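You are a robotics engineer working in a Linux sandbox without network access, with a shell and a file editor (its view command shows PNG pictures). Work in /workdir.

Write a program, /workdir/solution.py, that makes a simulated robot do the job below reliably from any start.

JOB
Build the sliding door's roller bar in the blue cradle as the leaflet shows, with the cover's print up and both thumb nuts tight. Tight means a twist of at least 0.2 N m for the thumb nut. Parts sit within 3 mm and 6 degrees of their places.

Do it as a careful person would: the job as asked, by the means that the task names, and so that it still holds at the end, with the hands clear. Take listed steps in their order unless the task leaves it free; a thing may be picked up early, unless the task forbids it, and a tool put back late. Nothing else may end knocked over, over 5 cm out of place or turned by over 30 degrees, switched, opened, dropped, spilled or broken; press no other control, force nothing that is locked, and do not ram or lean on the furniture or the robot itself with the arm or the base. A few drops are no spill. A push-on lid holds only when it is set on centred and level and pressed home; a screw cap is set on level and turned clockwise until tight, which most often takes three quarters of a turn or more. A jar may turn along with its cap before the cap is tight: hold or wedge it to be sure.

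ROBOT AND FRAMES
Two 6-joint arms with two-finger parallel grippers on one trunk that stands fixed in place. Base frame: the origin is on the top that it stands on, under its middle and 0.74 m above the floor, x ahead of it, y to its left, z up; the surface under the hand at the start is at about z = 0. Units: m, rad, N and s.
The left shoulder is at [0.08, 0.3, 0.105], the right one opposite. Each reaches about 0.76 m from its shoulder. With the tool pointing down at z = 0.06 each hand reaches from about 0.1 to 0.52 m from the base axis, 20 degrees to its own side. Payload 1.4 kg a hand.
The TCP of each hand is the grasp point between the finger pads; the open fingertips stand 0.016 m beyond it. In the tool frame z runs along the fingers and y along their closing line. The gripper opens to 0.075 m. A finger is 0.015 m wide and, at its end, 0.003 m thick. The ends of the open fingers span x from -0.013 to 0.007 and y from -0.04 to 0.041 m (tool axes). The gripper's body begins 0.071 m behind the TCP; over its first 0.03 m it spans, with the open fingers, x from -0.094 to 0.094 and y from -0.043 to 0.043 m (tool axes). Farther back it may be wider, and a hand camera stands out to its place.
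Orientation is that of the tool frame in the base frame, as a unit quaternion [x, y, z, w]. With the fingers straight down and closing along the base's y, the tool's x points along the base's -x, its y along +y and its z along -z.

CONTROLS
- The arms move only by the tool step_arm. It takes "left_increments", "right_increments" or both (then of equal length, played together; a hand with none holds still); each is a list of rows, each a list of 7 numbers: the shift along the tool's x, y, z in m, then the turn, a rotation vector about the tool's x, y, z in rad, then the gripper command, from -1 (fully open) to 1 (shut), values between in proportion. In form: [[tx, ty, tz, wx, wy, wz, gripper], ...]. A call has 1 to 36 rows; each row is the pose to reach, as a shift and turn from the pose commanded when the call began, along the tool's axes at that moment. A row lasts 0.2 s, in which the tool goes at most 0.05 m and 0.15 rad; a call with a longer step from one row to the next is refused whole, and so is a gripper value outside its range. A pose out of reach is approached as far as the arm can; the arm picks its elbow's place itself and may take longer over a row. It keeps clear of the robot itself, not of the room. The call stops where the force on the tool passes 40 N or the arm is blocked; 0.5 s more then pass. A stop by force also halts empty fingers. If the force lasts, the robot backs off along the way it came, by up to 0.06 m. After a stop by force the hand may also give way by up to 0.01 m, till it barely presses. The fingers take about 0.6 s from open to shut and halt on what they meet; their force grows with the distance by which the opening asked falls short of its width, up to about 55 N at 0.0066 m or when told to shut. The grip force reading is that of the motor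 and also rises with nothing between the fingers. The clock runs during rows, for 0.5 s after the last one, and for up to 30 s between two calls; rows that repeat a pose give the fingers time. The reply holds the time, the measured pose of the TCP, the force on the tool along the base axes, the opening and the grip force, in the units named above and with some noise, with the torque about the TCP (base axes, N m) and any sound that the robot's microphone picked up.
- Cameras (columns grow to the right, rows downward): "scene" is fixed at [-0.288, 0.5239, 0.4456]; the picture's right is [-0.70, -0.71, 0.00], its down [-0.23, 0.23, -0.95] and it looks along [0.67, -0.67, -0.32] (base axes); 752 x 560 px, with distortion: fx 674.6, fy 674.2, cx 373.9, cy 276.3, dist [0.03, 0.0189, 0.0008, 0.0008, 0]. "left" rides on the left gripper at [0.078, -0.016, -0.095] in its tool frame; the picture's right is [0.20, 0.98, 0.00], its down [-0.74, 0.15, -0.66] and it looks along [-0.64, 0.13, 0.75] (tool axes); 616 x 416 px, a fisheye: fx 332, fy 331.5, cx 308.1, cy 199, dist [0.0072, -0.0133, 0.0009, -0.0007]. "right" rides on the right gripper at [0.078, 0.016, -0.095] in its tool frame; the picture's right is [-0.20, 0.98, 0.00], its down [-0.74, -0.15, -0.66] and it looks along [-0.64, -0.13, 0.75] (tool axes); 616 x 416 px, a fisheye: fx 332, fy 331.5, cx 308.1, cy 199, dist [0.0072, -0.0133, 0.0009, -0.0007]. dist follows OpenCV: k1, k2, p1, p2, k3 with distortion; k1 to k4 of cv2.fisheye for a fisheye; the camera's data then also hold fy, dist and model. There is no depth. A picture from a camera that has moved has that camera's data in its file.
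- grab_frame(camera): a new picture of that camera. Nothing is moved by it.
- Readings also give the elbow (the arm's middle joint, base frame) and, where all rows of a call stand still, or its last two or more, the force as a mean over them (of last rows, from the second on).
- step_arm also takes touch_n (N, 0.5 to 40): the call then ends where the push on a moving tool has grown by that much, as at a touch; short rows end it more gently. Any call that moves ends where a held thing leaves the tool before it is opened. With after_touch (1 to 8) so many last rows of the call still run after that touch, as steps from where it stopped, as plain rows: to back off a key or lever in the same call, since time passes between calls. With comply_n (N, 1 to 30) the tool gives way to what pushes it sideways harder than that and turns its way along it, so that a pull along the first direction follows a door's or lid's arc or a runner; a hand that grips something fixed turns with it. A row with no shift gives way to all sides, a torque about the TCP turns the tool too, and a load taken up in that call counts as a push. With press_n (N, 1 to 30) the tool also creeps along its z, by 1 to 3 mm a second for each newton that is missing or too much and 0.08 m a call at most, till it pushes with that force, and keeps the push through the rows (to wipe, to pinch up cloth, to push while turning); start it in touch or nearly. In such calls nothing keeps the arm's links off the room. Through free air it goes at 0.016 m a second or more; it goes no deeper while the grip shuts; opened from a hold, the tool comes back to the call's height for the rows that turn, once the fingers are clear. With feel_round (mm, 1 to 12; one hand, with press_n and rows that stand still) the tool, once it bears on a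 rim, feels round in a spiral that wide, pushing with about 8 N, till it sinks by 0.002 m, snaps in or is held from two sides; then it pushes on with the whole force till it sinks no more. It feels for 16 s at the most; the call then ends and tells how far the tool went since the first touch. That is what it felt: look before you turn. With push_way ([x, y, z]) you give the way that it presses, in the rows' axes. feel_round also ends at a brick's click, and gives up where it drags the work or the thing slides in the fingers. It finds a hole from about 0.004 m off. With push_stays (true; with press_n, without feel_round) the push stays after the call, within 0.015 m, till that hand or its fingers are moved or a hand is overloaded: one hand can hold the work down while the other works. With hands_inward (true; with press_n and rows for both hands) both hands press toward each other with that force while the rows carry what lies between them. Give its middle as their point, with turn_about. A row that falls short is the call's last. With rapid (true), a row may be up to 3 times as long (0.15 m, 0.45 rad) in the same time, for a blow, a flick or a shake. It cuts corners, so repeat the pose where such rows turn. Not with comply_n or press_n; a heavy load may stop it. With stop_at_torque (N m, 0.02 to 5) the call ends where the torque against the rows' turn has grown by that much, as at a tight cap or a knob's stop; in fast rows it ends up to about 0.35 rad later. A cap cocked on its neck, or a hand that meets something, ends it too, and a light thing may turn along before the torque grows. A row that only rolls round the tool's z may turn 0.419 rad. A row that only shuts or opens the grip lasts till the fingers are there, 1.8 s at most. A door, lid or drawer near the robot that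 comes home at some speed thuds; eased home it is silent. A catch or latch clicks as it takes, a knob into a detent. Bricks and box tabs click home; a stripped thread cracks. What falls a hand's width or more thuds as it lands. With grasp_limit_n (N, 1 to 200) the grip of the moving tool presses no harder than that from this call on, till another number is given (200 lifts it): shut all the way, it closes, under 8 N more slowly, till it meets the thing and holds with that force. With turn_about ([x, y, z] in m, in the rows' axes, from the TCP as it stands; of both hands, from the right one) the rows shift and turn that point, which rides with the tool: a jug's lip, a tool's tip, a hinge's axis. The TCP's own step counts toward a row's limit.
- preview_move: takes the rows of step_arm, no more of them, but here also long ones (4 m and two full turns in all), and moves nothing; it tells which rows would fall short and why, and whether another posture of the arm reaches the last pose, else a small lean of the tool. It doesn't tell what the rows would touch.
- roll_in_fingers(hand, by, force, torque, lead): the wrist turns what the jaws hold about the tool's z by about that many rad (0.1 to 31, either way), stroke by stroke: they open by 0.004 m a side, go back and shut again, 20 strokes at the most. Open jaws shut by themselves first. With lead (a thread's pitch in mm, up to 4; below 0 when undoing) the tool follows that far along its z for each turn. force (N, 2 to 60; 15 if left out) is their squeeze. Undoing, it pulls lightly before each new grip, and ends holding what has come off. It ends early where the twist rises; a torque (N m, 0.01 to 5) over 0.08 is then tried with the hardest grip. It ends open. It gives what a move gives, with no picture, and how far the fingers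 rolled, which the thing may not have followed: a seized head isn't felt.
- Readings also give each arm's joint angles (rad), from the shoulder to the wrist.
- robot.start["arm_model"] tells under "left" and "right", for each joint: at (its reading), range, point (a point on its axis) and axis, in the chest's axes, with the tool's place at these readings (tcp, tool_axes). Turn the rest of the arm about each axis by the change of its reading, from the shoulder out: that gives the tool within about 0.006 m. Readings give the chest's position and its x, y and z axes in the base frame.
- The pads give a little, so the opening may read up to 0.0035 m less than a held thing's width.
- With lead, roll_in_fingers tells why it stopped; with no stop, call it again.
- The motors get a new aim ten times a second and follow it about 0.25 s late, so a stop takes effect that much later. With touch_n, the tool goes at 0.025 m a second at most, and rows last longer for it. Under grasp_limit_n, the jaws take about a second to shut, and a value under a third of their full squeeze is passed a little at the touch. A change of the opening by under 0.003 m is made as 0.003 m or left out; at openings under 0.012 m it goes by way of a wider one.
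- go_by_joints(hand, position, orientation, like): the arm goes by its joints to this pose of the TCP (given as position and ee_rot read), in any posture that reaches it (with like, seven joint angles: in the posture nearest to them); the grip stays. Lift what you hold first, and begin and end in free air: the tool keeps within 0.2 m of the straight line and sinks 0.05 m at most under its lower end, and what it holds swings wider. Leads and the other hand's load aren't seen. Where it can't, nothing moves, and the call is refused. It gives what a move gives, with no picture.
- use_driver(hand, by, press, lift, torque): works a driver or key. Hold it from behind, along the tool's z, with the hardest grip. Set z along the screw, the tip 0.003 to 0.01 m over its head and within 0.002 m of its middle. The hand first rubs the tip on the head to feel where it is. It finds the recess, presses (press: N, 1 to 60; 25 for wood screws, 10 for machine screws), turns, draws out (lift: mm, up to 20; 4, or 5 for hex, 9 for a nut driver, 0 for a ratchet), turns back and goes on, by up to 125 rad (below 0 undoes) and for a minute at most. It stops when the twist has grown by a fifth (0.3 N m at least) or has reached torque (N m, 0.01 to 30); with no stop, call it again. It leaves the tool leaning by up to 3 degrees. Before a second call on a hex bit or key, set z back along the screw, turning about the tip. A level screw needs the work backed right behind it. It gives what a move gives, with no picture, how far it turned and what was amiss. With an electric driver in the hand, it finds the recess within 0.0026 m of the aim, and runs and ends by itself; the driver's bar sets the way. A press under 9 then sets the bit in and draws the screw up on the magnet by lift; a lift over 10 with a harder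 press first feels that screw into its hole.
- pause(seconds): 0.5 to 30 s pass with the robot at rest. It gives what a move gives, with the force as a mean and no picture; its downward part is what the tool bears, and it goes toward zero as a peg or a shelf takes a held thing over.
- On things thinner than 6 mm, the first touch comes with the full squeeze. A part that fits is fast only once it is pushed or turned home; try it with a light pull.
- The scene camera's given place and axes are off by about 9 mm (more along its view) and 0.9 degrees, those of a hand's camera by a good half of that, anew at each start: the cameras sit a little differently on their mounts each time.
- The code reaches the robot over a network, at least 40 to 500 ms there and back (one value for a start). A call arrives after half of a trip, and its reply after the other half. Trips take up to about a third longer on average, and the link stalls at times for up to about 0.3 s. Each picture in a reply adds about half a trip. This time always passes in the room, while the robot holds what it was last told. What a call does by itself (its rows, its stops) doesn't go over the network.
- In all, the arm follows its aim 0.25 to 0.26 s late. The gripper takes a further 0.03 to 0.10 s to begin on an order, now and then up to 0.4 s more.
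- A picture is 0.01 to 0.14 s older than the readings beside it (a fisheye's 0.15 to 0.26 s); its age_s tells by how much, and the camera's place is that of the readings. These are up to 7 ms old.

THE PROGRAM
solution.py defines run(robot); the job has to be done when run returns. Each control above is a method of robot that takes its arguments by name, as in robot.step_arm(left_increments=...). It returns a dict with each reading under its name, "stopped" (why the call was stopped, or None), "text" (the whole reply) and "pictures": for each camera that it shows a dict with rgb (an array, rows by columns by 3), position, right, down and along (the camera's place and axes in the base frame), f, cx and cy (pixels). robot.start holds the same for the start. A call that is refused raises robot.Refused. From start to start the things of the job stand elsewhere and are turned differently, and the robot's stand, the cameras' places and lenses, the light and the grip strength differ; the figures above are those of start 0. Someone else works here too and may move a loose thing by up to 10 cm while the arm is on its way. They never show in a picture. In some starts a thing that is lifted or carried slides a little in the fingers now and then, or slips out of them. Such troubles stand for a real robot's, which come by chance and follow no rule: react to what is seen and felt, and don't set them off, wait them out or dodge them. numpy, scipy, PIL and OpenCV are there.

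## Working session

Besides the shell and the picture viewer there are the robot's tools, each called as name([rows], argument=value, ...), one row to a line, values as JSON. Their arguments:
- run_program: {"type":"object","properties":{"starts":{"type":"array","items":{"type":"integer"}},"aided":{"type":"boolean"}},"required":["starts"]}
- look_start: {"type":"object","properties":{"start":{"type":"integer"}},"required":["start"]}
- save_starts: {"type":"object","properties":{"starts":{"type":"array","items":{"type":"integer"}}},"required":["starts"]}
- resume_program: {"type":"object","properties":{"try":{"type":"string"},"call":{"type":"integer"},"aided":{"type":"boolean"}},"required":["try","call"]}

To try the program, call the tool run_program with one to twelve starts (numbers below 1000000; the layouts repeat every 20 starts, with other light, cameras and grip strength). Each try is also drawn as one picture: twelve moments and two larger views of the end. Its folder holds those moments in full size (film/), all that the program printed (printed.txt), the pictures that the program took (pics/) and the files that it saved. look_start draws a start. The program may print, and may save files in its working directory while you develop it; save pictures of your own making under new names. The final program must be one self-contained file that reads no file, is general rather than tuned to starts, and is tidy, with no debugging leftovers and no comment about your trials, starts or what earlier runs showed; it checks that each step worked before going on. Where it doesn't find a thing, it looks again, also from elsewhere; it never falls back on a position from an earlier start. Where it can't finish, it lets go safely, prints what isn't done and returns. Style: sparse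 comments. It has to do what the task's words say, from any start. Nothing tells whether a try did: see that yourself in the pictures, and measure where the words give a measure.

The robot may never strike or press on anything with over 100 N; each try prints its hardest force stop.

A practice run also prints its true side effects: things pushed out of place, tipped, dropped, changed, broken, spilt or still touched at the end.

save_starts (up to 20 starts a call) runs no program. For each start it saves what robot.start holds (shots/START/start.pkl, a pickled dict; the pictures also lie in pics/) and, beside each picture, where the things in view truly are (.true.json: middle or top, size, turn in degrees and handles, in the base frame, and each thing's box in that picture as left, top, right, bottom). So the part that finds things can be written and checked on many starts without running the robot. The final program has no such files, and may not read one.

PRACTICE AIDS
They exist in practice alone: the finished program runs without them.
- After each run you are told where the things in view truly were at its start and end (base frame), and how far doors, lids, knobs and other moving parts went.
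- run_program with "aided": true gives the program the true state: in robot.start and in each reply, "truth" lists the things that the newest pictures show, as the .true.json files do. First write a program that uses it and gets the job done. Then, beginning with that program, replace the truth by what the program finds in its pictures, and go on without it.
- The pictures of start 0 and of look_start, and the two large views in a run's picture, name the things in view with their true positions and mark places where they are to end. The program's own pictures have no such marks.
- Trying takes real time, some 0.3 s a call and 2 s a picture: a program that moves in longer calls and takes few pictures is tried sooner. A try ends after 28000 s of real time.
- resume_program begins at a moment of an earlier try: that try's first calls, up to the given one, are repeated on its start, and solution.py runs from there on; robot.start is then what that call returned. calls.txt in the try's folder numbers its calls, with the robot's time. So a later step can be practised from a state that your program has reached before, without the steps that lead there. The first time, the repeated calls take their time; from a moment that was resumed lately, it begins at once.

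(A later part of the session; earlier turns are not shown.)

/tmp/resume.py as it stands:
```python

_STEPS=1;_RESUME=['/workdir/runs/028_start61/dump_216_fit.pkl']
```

```bash
cd /workdir && ls && wc -l src/* && cat dev/mk.sh dev/mkf.sh dev/build.py
```

```text
__pycache__
bak
dev
pics
runs
shots
solution.py
src
start0
    92 src/a_math.py
    71 src/b_chain.py
   136 src/c_shapes.py
   163 src/d_view.py
    67 src/e_arm.py
   304 src/f_world.py
   262 src/g_scene.py
   231 src/h_room.py
   207 src/i_move.py
   524 src/j_job.py
  2057 total
#!/bin/bash
# mk.sh [dump files to resume from] : build solution.py with the debug harness
cd /workdir
if [ $# -gt 0 ]; then python3 -c "
import sys,os; print('\n_STEPS=%s;_RESUME=%r'%(os.environ.get('N',99),[os.path.abspath(f) for f in sys.argv[1:]]))" "$@" > /tmp/resume.py; python3 dev/build.py /tmp/resume.py dev/x_debug.py; else python3 dev/build.py dev/x_debug.py; fi
python3 -m py_compile solution.py
#!/bin/bash
# mkf.sh "{'*':1,'skip':150}" [dumps]: debug build with injected drops
cd /workdir; P=$1; shift; dev/mk.sh "$@"; echo "_FP=$P" >> solution.py; cat dev/x_fault.py >> solution.py; python3 -m py_compile solution.py
"""build.py [extra files...] -> solution.py  (src/*.py + extras)"""
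import sys,glob,os
os.chdir('/workdir')
extra=[a for a in sys.argv[1:] if not a.startswith('-')]
only=[a[1:] for a in sys.argv[1:] if a.startswith('-')]
files=[f for f in sorted(glob.glob('src/[a-z]_*.py')) if not only or os.path.basename(f)[0] in only[0]]
open('solution.py','w').write(''.join(open(f).read() for f in files+extra))
```

```bash
cd /workdir && cat src/j_job.py
```

```text
# ---------------------------------------------------------------- the job

class Step:
    """A part's place on its base, and how far above it the part first meets what takes it (mm)."""

    def __init__(self, kind, at, z, entry, base="plate"):
        self.kind, self.base, self.seat, self.entry = kind, base, flat(*np.r_[at, z] * MM), entry * MM


STEPS = ([Step("plate", (0, 0), SADDLE, 7, "cradle")] + [Step("bush", at, 4, 21) for at in AXLES]
         + [Step("wheel", at, 6, 13) for at in AXLES] + [Step("spacer", at, 4, 32) for at in STUDS]
         + [Step("guide", (0, 0), 4, 11)] + [Step("buffer", at, 4, 11) for at in TONGUES]
         + [Step("cover", (0, 0), 20, 16)] + [Step("nut", at, 30, 6) for at in STUDS])
HOVER, RAKE_HOVER = 0.035, 0.016
THREAD = 6 * MM
SNUG, TWIST = 0.12, 0.42
PATIENCE = 450
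WIDE, NARROW = 9 * MM, 5 * MM
# Ways in which a thing may slide between the fingers: along the tool's x and z, and turned about the closing line.
SLIDING = grid(np.arange(-16, 17, 2) * MM, np.arange(-12, 13, 2) * MM, np.arange(-40, 41, 8) * DEG)
SLIDES = frame(PAD + SLIDING[:, :2] @ [X, Z], spin(Y, SLIDING[:, 2])) @ frame(-PAD)
NEAR_SLIDES = np.isin(np.round(norm(SLIDING[:, :2]) / MM, 1), (0, 4)) & (abs(SLIDING[:, 2]) < 0.45)
PRINT = grid(np.arange(-28, 28, 0.7), np.arange(2, 16, 0.7), [4]) * MM
OVERTURNED = frame(Z * 4 * MM, spin(Y, np.pi))
# Poses of the cover, on edge between the arms, in which one hand may pass it to the other.
MEETINGS = np.array([flat(x, 0, z, yaw * DEG) @ frame(axes=spin(X, roll * DEG))
                     for x, z, yaw, roll in grid((0.3, 0.35, 0.4), (0.17, 0.23), range(0, 360, 15), (-90, 90))])
# A plan with a grip number below zero rakes the thing to the spot.
Plan = collections.namedtuple("Plan", "cost thing arm grip hand spot")


class Builder(Mover):
    """Works through the leaflet's steps."""

    def __init__(self, robot):
        super().__init__(robot)
        self.steps = list(STEPS)

    def goal(self, step):
        return self.scene.all(step.base)[0].pose @ step.seat

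    def loose(self, kind):
        return [thing for thing in self.scene.all(kind) if not (thing.fitted or thing.holder or thing.given_up)]

    def unexplored(self, kind=None):
        """How much each cell of the table is worth a look: if it is little seen, or has shown this kind's colour."""
        reach, votes = np.min([norm(CELLS - arm.chain.foot) for arm in self.arms], 0), self.scene.votes
        cradles = self.scene.all("cradle")
        if not cradles:
            return 1.0 * (reach < 0.6)
        along_it, behind = np.moveaxis(apply(inv(cradles[0].pose), CELLS), 2, 0)[:2]
        worth = 0.1 + 0.3 ** votes.sum(2)
        if kind:
            hints = (votes[..., SHAPES[kind].colour] > 0.25 * votes.sum(2)) & (self.scene.terrain()[0] == 0)
            worth += 2 * spread_out(hints, 0.015)
        return (reach < 0.8) * (abs(along_it) < 0.65) * (abs(behind) < 0.35) * worth

    def survey(self):
        def complete():
            return all(len(self.scene.all(kind)) >= sum(step.kind == kind for step in STEPS) for kind in HOLDS)

        if not self.search(lambda: self.scene.all("cradle"), self.unexplored()):
            return False
        self.search(complete, self.unexplored(), 6)
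        self.choose_parks()
        return True

    def free_spots(self, room, thing):
        """Poses on the bare table, among the job's things, with room around them."""
        shape, votes = thing.shape, self.scene.votes
        known = np.array([t.pose[:2, 3] for t in self.scene.things if t.sightings > 1 or t.kind in LONG])
        hull = ConvexHull(np.vstack([known, *[arm.chain.foot[:2] for arm in self.arms]])).equations
        bare = (votes[..., TABLE] > 0.7 * votes.sum(2)) & ((CELLS[..., :2] @ hull[:, :2].T + hull[:, 2]).max(2) < 0.03)
        places = CELLS[::5, ::5][bare[::5, ::5]]
        yaws = np.arange(0, 360 / shape.turns, 30) * DEG if shape.turns else np.zeros(1)
        poses = frame(places[:, None], spin(Z, yaws)).reshape(-1, 4, 4)
        half = shape.size / MM / 2 + 6
        under = lattice((-half[0], half[0]), (-half[1], half[1]), (0, 0), 12) + shape.middle * [1, 1, 0]
        return poses[(room.gap(room.wide, poses, under) >= 0) & bare[cell_of(apply(poses, under))].all(1)]

    def awkwardness(self, pose):
        """How far a place is from where either arm works best."""
        return min(abs(norm(pose[:3, 3] - arm.chain.foot) - 0.35) for arm in self.arms)

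    def rakes(self, thing, arm):
        """Plans to hook the shut fingertips behind a thing's top and draw it to where it is easier to take."""
        room, top, shut = Room(self.scene, arm, [thing], True), thing.shape.top, np.zeros(len(RAKES))
        better = max(self.awkwardness(thing.pose) - 0.025, 0.15)
        for at in np.array(AXLES if thing.kind == "plate" else [(0, 0)]) * MM:
            crown = top[norm(top[:, :2] - at) < 0.025]
            crown = apply(thing.pose, crown[crown[:, 2] > crown[:, 2].max() - MM])
            middle = crown.mean(0)
            for heading, length in itertools.product(range(0, 360, 15), (0.035, 0.07, 0.11)):
                axes, way = spin(Z, heading * DEG), -1 - heading // 30
                pull = -axes[:, 0] * length
                spot = shifted(thing.pose, pull)
                if pull @ (middle - thing.pose[:3, 3]) < -1e-4 or self.awkwardness(spot) > better:
                    continue
                hook = frame(middle + axes[:, 0] * ((crown - middle) @ axes[:, 0]).max(), axes)
                costs = np.mean([room.rate(shifted(hook, share * pull)[None], RAKES, shut, lift)[0]
                                 for share, lift in ((0, RAKE_HOVER), (0.33, 0), (0.67, 0), (1, 0))], 0)
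                swept = apply(shifted(thing.pose, np.linspace(0.2, 1, 5)[:, None] * pull), thing.shape.face)
                costs += 9 + 20 * (self.awkwardness(spot) + (room.tight[fine_cell(swept)] > 0).mean())
                costs += 3 * thing.setbacks[arm, way]
                yield Plan(costs.min(), thing, arm, way, hook @ RAKES[costs.argmin()], spot)

    def plan(self, step):
        """The cheapest way on: straight to the seat, or to a spot on the table for a new grip."""
        grips, spins = GRIPS[step.kind], SHAPES[step.kind].spins
        astray = [t for t in self.loose(step.kind) if norm((t.pose - self.goal(step))[:2, 3]) < 0.025]
        lean, rooms = (grips.pitches / 0.5) ** 2, {arm: Room(self.scene, arm, astray, True) for arm in self.arms}
        seating = {arm: room.rate(self.goal(step) @ spins, grips.poses, grips.widths + NARROW, step.entry + 0.016)[0]
                   + 4 * lean + grips.costs for arm, room in rooms.items()}

        def taking(room, pose):
            costs, hands = room.rate(pose @ spins, grips.poses, grips.widths + WIDE, HOVER)
            return costs + 0.7 * lean + grips.costs, hands

        def best(costs, thing, arm, hands, spot=None):
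            return Plan(costs.min(), thing, arm, costs.argmin(), hands[costs.argmin()], spot)

        takes = []
        for thing, arm in itertools.product(astray or self.loose(step.kind), self.arms):
            costs, hands = taking(Room(self.scene, arm, [thing], True), thing.pose)
            costs += [2 * thing.setbacks[arm, k] + 1.5 * thing.setbacks[arm] for k in range(len(costs))]
            takes.append((costs + 3 / (1 + thing.sightings), thing, arm, hands))
        plans = [best(costs + seating[arm], thing, arm, hands) for costs, thing, arm, hands in takes]
        costs, thing, arm, hands = min(takes, key=lambda take: take[0].min())
        second = min(self.arms, key=lambda a: seating[a].min())
        if costs.min() > (30 if step.kind == "cover" else 9):
            plans += [rake for _, thing, arm, _ in takes for rake in self.rakes(thing, arm)]
        if min(plan.cost for plan in plans) > costs.min() + seating[second].min() + 4:
            spots = self.free_spots(rooms[arm], thing)
            awkward = sum((norm(spots[:, :3, 3] - a.chain.foot) - 0.33) ** 2 for a in (arm, second))
            awkward += 0.1 * norm(spots[:, :3, 3] - thing.pose[:3, 3]) ** 2
            for spot in spots[np.argsort(awkward)[:30]]:
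                there = rooms[arm].rate(spot @ spins, grips.poses, grips.widths + WIDE, HOVER)[0]
                onward = (taking(rooms[second], spot)[0] + seating[second]).min()
                plans.append(best(costs + there + onward + 2, thing, arm, hands, spot))
        return min(plans, key=lambda plan: plan.cost)

    def grasp(self, plan):
        _, thing, arm, k, hand, _ = plan
        width, grip = GRIPS[thing.kind].widths[k], inv(thing.pose) @ hand
        opening = Room(self.scene, arm, [thing]).opening(hand, width)
        self.preset(arm, opening)
        for _ in range(3):
            arrived = self.arrive(arm, hand, 0.018)
            if not arrived or norm((arm.hand() - hand)[:3, 3]) < 2 * MM:
                break
        if not (arrived and self.close_on(arm, thing, grip, width)):
            self.set_fingers(arm, opening)
        self.rise(arm, 0.025)
        return arm.held

    def close_on(self, arm, thing, grip, width):
        self.set_fingers(arm, 0)
        if -4 * MM < arm.width - width < 2.5 * MM and arm.width > MM:
            self.scene.hand_over(thing, arm, True)
            self.scene.squeeze(thing, grip)
            self.scene.views = []
            arm.holding = width, arm.width
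        return arm.held

    def face_down(self, thing):
        """Whether this is the cover, and the last picture shows no print on it."""
        if thing.kind == "cover":
            seen = apply(self.view.sees(thing.placed()), PRINT)
            seen = seen[self.view.colour_at(seen) != HIDDEN]
            return len(seen) > len(PRINT) / 3 and self.view.ink(seen) < 0.04

    def meeting(self, giver, taker):
        """The giver's tool pose and the taker's grip that leave both arms the most play."""
        grips, held = GRIPS["cover"], inv(giver.held.pose)
        fingers = apply(OVERTURNED @ grips.poses, FINGER[::5])[:, :, None] - apply(held, FINGER[::5])
        play = np.minimum(*[arm.chain.margin(arm.posture(np.array([hands, hands @ frame(-Z * 0.06)]))).min(0)
                            for arm, hands in ((giver, MEETINGS[:, None] @ held),
                                               (taker, MEETINGS[:, None] @ OVERTURNED @ grips.poses))])
        play -= 0.03 * grips.costs + 0.5 * grips.pitches ** 2 + 9 * (norm(fingers[..., ::2]).min((1, 2)) < 0.015)
        where, k = np.unravel_index(play.argmax(), play.shape)
        return MEETINGS[where] @ held, grips.poses[k]

    def turn_over(self, giver):
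        """Passes the cover to the other hand, which takes it by its other face. Gives the arm that has it then."""
        cover, (taker,) = giver.held, set(self.arms) - {giver}
        hand, grip = self.meeting(giver, taker)
        if not (self.travel(giver, giver.posture(hand)) and giver.holds()):
            return giver
        within, taker.grip = cover.pose, -1.0
        self.scene.hand_over(cover, giver, False)
        self.scene.reset(cover, cover.pose @ OVERTURNED, np.zeros(6))
        if self.travel(taker, taker.posture(cover.pose @ grip @ frame(-Z * 0.06))):
            for short in (0.025, -0.002):
                if self.scene.refind_long(self.picture(taker), cover) < SEEN:
                    break
                self.glide(taker, cover.pose @ grip @ frame(-Z * short))
            else:
                self.close_on(taker, cover, grip, giver.holding[0])
            free = giver if taker.held else taker
            self.set_fingers(free, OPEN)
            self.glide(free, free.hand() @ frame(-Z * 0.05))
        if not taker.held:
            self.scene.reset(cover, giver.hand() @ within, [MM] * 3 + [0.02] * 3)
            self.scene.hand_over(cover, giver, True)
        self.make_way(cover.holder)
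        return cover.holder

    def rake(self, plan):
        _, thing, arm, _, hand, spot = plan
        if self.arrive(arm, hand):
            share = np.linspace(-0.15, 1, 30)[:, None]
            way = np.maximum(share, 0) * (spot - thing.pose)[:3, 3] - np.minimum(1 + share / 0.15, 1) * Z * 4.5 * MM
            self.trace(arm, shifted(hand, way), touch_n=20)
            thing.pose = shifted(thing.pose, (arm.hand() - hand)[:3, 3] * [1, 1, 0])
        self.rise(arm, HOVER)
        self.scene.loosen(thing, [0.01, 0.01, 0, 0, 0, 0.3 * thing.shape.sided])
        self.scene.views = []
        if thing.kind in LONG:
            self.scene.lose(thing)
        self.look(arm)

    def watch(self, arm):
        """Looks, and follows the held thing if it has slid in the fingers. False if it is gone."""
        thing, before = arm.held, arm.held.pose
        if arm.holds():
            self.scene.loosen(thing, [0.5 * MM, 0, 0.5 * MM, 0, 0.02, 0])
            share = self.look(arm).get(thing, 1)
            if share < WELL_SEEN or norm((thing.pose - before)[:3, 3]) > 1.2 * MM:
                starts = [*(SLIDES[NEAR_SLIDES] @ before), *self.scene.likeliest(self.view, thing, SLIDES @ before)]
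                self.scene.refind(self.view, thing, [thing.pose, *starts], [3 * MM, MM / 3, 3 * MM, 0.02, 0.1, 0.03])
            return True
        self.scene.hand_over(thing, arm, False)
        self.look_for(thing)
        return False

    def look_for(self, thing):
        """Forgets a thing that has gone astray, and looks for it around its last place."""
        count = len(self.scene.all(thing.kind))
        self.scene.lose(thing)
        around = np.exp(-(norm((CELLS - thing.pose[:3, 3])[..., :2]) / 0.1) ** 2)
        self.search(lambda: len(self.scene.all(thing.kind)) >= count, 10 * around, 4)

    def let_go(self, arm):
        thing = arm.held
        self.scene.hand_over(thing, arm, False)
        self.set_fingers(arm, Room(self.scene, arm, [thing]).opening(arm.hand(), arm.holding[0]))
        self.scene.views = []
        self.rise(arm, HOVER)
        self.sync(arm)
        self.set_fingers(arm, Room(self.scene, arm).gape(arm.hand(), arm.holding[0]))

    def bring(self, arm, goal, lift):
        """Carries the held thing to above its goal, and sets it right again if it has slid on the way."""
        thing = arm.held
        for _ in range(3):
            grip, width = inv(thing.pose)[None], np.array([arm.holding[0] + NARROW])
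            cost, hand = Room(self.scene, arm).rate(goal @ thing.shape.spins, grip, width, lift)
            arrived = np.isfinite(cost[0]) and self.arrive(arm, shifted(hand[0], Z * lift), afar=True)
            if not (self.watch(arm) and arrived):
                return False
            if (abs(offset(grip[0] @ thing.pose)) < [5 * MM] * 3 + [0.15] * 3).all():
                break
        return True

    def set_down(self, arm, spot):
        thing = arm.held
        if self.bring(arm, spot, 0.02) and self.lower(arm, spot, 8):
            self.relax(arm)
            self.let_go(arm)
            self.scene.reset(thing, flat(*thing.pose[:2, 3], 0, yaw_of(thing.pose)),
                             UPRIGHT + [3 * MM, 3 * MM, 0, 0, 0, 0.03 * thing.shape.sided])
            self.look(arm)

    def put_aside(self, arm):
        """Frees the hand at the nearest free spot or, failing that, on what lies under it."""
        spots = self.free_spots(Room(self.scene, arm), arm.held)
        far = norm((spots - arm.held.placed())[:, :2, 3]) + norm(spots[:, :3, 3] - arm.chain.foot) / 2
        for spot in spots[np.argsort(far)[:40]]:
            if arm.held:
                self.set_down(arm, spot)
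        if arm.held and self.watch(arm):
            thing = arm.held
            self.lower(arm, shifted(thing.placed(), -Z * thing.placed()[2, 3]))
            self.relax(arm)
            self.let_go(arm)
            self.scene.lose(thing)

    def lower(self, arm, goal, force=12):
        """Takes the held thing straight down to beyond the goal, or until it meets that much force."""
        thing = arm.held
        heights = np.arange((thing.placed() - goal)[2, 3] - MM, -0.4 * MM * force, -1.5 * MM)
        hands = shifted(goal, Z * heights[:, None]) @ thing.turn_at(goal) @ inv(thing.pose)
        postures = arm.posture(hands, arm.q - arm.aim)
        if len(postures) and arm.chain.margin(postures).min() > 0:
            self.follow(arm, postures, touch_n=force)
            return True

    def line_up(self, arm, step):
        thing = arm.held
        for _ in range(3):
            goal = self.goal(step)
            arrived = self.arrive(arm, shifted(goal, Z * (step.entry + 3 * MM)) @ thing.turn_at(goal) @ inv(thing.pose))
            if not (self.watch(arm) and arrived):
                return False
            miss = thing.miss(self.goal(step))
            if norm(miss[:2]) + thing.shape.radius * abs(miss[5]) / 2 < 1.1 * MM:
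                break
        return True

    def insert(self, arm, step):
        thing = arm.held
        if not self.bring(arm, self.goal(step), step.entry + 0.016):
            return False
        for _ in range(4):
            if not self.line_up(arm, step):
                return False
            self.lower(arm, self.goal(step))
            if step.kind in SMALL and 1.5 * MM < thing.miss(self.goal(step))[2] < step.entry - 3 * MM:
                self.sync(arm)
                self.lower(arm, self.goal(step), 28)
            self.relax(arm)
            if not self.watch(arm):
                return False
            height = thing.miss(self.goal(step))[2]
            if height < 2 * MM:
                self.let_go(arm)
                return self.check(arm, thing, step)
            self.rise(arm, max(step.entry + 0.008 - height, 0.006))
        return False

    def stroke(self, arm, nut, grip):
        """Tool poses on a nut, over as wide a clockwise turn as there is room for."""
        heading = np.arctan2(*(nut.pose[:3, 3] - arm.chain.foot)[1::-1])
        hands = frame(nut.pose[:3, 3], spin(Z, heading - np.linspace(-2, 2, 34))) @ GRIPS["nut"].poses[grip]
        postures, room = arm.posture(hands), Room(self.scene, arm, [nut], True)
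        free = arm.chain.margin(np.array([postures, arm.posture(shifted(hands, Z * 0.012))])).min(0) > 0.04
        free &= (room.gap(room.wide, hands, BULK) > 0) & (room.elbow_room(postures, 0.04) > 0)
        runs = np.nonzero(np.diff(np.r_[0, free, 0]))[0].reshape(-1, 2)
        return hands[slice(*max(runs, key=np.diff, default=(0, 0)))]

    def follow_nut(self, arm, nut, grip):
        self.scene.loosen(nut, [0, 0, MM, 0, 0, 0])
        self.look(arm)
        return self.stroke(arm, nut, grip)

    def tighten(self, nut, step):
        """Runs a nut down with a light grip until it is snug, then draws it up twice, slowly, with the full one."""
        pitches = abs(GRIPS["nut"].pitches)

        def ease(arm, grip):
            return len(self.stroke(arm, nut, grip)) - 25 * pitches[grip] - 30 * norm(nut.pose[:3, 3] - arm.chain.foot)

        arm, grip = max(itertools.product(self.arms, np.nonzero(pitches < 0.6)[0]), key=lambda way: ease(*way))
        hands, opening, snug, pulls = self.stroke(arm, nut, grip), GRIPS["nut"].widths[0] + 0.012, False, 0
        if len(hands) < 10:
            return False
        self.make_way(arm)
        self.preset(arm, opening)
        hand, place = hands[arm.chain.margin(arm.posture(shifted(hands, Z * 0.02))).argmax()], nut.pose[:3, 3]
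        if not self.arrive(arm, shifted(hand, Z * 0.02), afar=True):
            return False
        hands = self.follow_nut(arm, nut, grip)
        self.arrive(arm, shifted(hand, nut.pose[:3, 3] - place))
        for _ in range(9 + 450 // len(hands)):
            self.trace(arm, hands[max(np.argmax(hands[:, :3, 0] @ arm.hand()[:3, 0]), 1)::-1])
            hands = self.follow_nut(arm, nut, grip)
            if norm((arm.hand() - hands[0])[:3, 3] * [1, 1, 0.6]) > 1.8 * MM and not self.arrive(arm, hands[0]):
                break
            self.set_fingers(arm, 0, 200 if snug else 20)
            slowly = frame(nut.pose[:3, 3], spin(Z, np.arange(34) * -0.03)) @ shifted(hands[0], -nut.pose[:3, 3])
            turning = slowly if snug else hands
            turning = shifted(turning, -Z * np.linspace(0, 1.5 * MM, len(turning))[:, None])
            stopped = self.trace(arm, turning, stop_at_torque=TWIST if snug else SNUG)
            holds = "torque" in (stopped or "")
            snug, pulls = holds, pulls + 1 if snug else pulls * holds
            self.relax(arm)
            self.set_fingers(arm, opening)
            if snug and pulls >= 2:
                break
        self.rise(arm, HOVER)
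        self.follow_nut(arm, nut, grip)
        sunk = -nut.miss(self.goal(step))[2]
        nut.fitted = sunk > 1.5 * MM
        return snug and pulls >= 2 and sunk > THREAD / 2

    def check(self, arm, thing, step):
        """Looks whether a part sits in its place."""
        scene, shape, base = self.scene, thing.shape, self.scene.all(step.base)[0]
        seat, turning = step.seat @ thing.turn_at(self.goal(step)), MM / shape.radius
        scene.loosen(thing, [0.02] * 3 + [0.5, 0.5, 0.5 * shape.sided])
        scene.tie(thing, base, seat, [0.6 * MM, 0.6 * MM, 2 * MM, 0.03, turning, turning])
        thing.fitted = True
        share = self.look(arm).get(thing, 0)
        if share < WELL_SEEN:
            pitch, roll = np.minimum(6 * MM / shape.size[:2], 0.25)
            tilts = frame(axes=np.vstack([spin(X, [0, roll, -roll]), spin(Y, [pitch, -pitch])]))
            raised = shifted(base.pose @ seat, Z * np.arange(0, step.entry + MM, 4 * MM)[:, None])
            spread = [2 * MM] * 3 + [0.1, 2 * turning, 2 * turning * shape.sided]
            share = scene.refind(self.view, thing, (raised[:, None] @ tilts).reshape(-1, 4, 4), spread)
        miss, askew = thing.miss(self.goal(step)), (3 if step.kind in LONG else 5) * DEG
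        in_place = norm(miss[:3]) < 2.2 * MM and norm(miss[3:]) < askew
        thing.fitted = share >= SEEN and in_place and not self.face_down(thing)
        if thing.fitted:
            scene.tie(thing, base, seat, [0.3 * MM] * 3 + [0.003, 0.2 * turning, 0.5 * turning])
        elif share < SEEN:
            scene.lose(thing)
        return thing.fitted

    def sight(self, arm, thing):
        """Takes a close look at a thing that is about to be taken. False if it isn't there."""
        self.scene.loosen(thing, [MM, MM, 0, 0, 0, 0.02 * thing.shape.sided])
        share = self.look(arm).get(thing, 0)
        if thing not in self.scene.things:
            return False
        if share < WELL_SEEN and thing.kind in LONG:
            share = self.scene.refind_long(self.view, thing)
        elif share < WELL_SEEN:
            starts = shifted(thing.pose, grid((0, -7, 7), (0, -7, 7), [0]) * MM)
            spread = UPRIGHT + [4 * MM, 4 * MM, 0, 0, 0, 0.2 * thing.shape.sided]
            share = self.scene.refind(self.view, thing, starts, spread)
        if share < SEEN:
            self.scene.lose(thing)
        return share >= SEEN

    def approach(self, plan, hover):
        """Brings the hand over a thing, with the fingers set, and looks at it."""
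        _, thing, arm, k, _, _ = plan
        self.make_way(arm)
        self.preset(arm, 0 if k < 0 else Room(self.scene, arm).gape(hover, GRIPS[thing.kind].widths[k]))
        if self.arrive(arm, hover, afar=True):
            return self.sight(arm, thing)
        thing.setbacks.update([arm, (arm, k)])
        return False

    def fit(self, step):
        """Gets a part to its seat, planning anew after each close look and each move. Gives the part."""
        sighted, until = [], self.time + PATIENCE
        for _ in range(40):
            if self.time > until or not self.search(lambda: self.loose(step.kind), self.unexplored(step.kind)):
                break
            cost, thing, arm, k, hand, _ = plan = self.plan(step)
            if np.isinf(cost):
                thing.given_up = True
                continue
            hover, place = shifted(hand, Z * (RAKE_HOVER if k < 0 else HOVER)), thing.pose[:3, 3]
            away = offset(inv(hover) @ arm.hand())
            if sighted[-1:] != [(arm, thing)] or norm(away[:3]) > 0.012 or norm(away[3:]) > 0.3:
                sighted = sighted + [(arm, thing)] if self.approach(plan, hover) else []
                if len(sighted) < 4 or norm(thing.pose[:3, 3] - place) > MM:
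                    continue
            sighted = []
            if self.act(plan, step):
                return thing

    def act(self, plan, step):
        """Carries out a plan. True if the part is in its seat after it."""
        _, thing, arm, k, _, spot = plan
        if k < 0:
            thing.setbacks = collections.Counter({(arm, k): thing.setbacks[arm, k] + 1})
            self.rake(plan)
            return False
        face_down = self.face_down(thing)
        taken = self.grasp(plan)
        if taken and face_down:
            self.put_aside(self.turn_over(arm))
        elif taken and spot is not None:
            self.set_down(arm, spot)
        elif taken and self.insert(arm, step):
            return True
        if arm.held or not taken:
            thing.setbacks.update([arm, (arm, k)])
        if arm.held:
            self.put_aside(arm)
        return False

    def carry_out(self, step):
        seated = [t for t in self.scene.all(step.kind) if t.fitted and norm(t.miss(self.goal(step))[:2]) < 5 * MM]
        part = seated[0] if seated else self.fit(step)
        return part and (step.kind != "nut" or self.tighten(part, step))

    def stand_back(self):
        """Sets down or lets go of what the hands hold, and parks the arms."""
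        for arm in self.arms:
            if arm.held:
                self.put_aside(arm)
            elif arm.grip == 1 and arm.width > 3 * MM:
                self.relax(arm)
                self.set_fingers(arm, arm.width + WIDE)
                self.rise(arm, HOVER)
        for arm in self.arms:
            self.make_way(arm)

    def persist(self, action, *arguments):
        """Tries an action up to three times, from a fresh start each time."""
        for _ in range(3):
            try:
                if action(*arguments):
                    return True
            except Exception as error:
                print("Interrupted by", repr(error))
            self.unsure = set(self.arms)
            self.stand_back()
            for thing in self.scene.things:
                thing.given_up = False
        return False

    def assemble(self):
        while self.steps and self.persist(self.carry_out, self.steps[0]):
            self.steps.pop(0)
        self.stand_back()


def run(robot):
    builder = Builder(robot)
    try:
        builder.first_look()
        if builder.persist(builder.survey):
            builder.assemble()
    except Exception as error:
        print("Stopped by", repr(error))
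    left = ", ".join(step.kind for step in builder.steps)
    print(f"Not done: {left}." if left else "The roller bar is built and both nuts are tight.")
```

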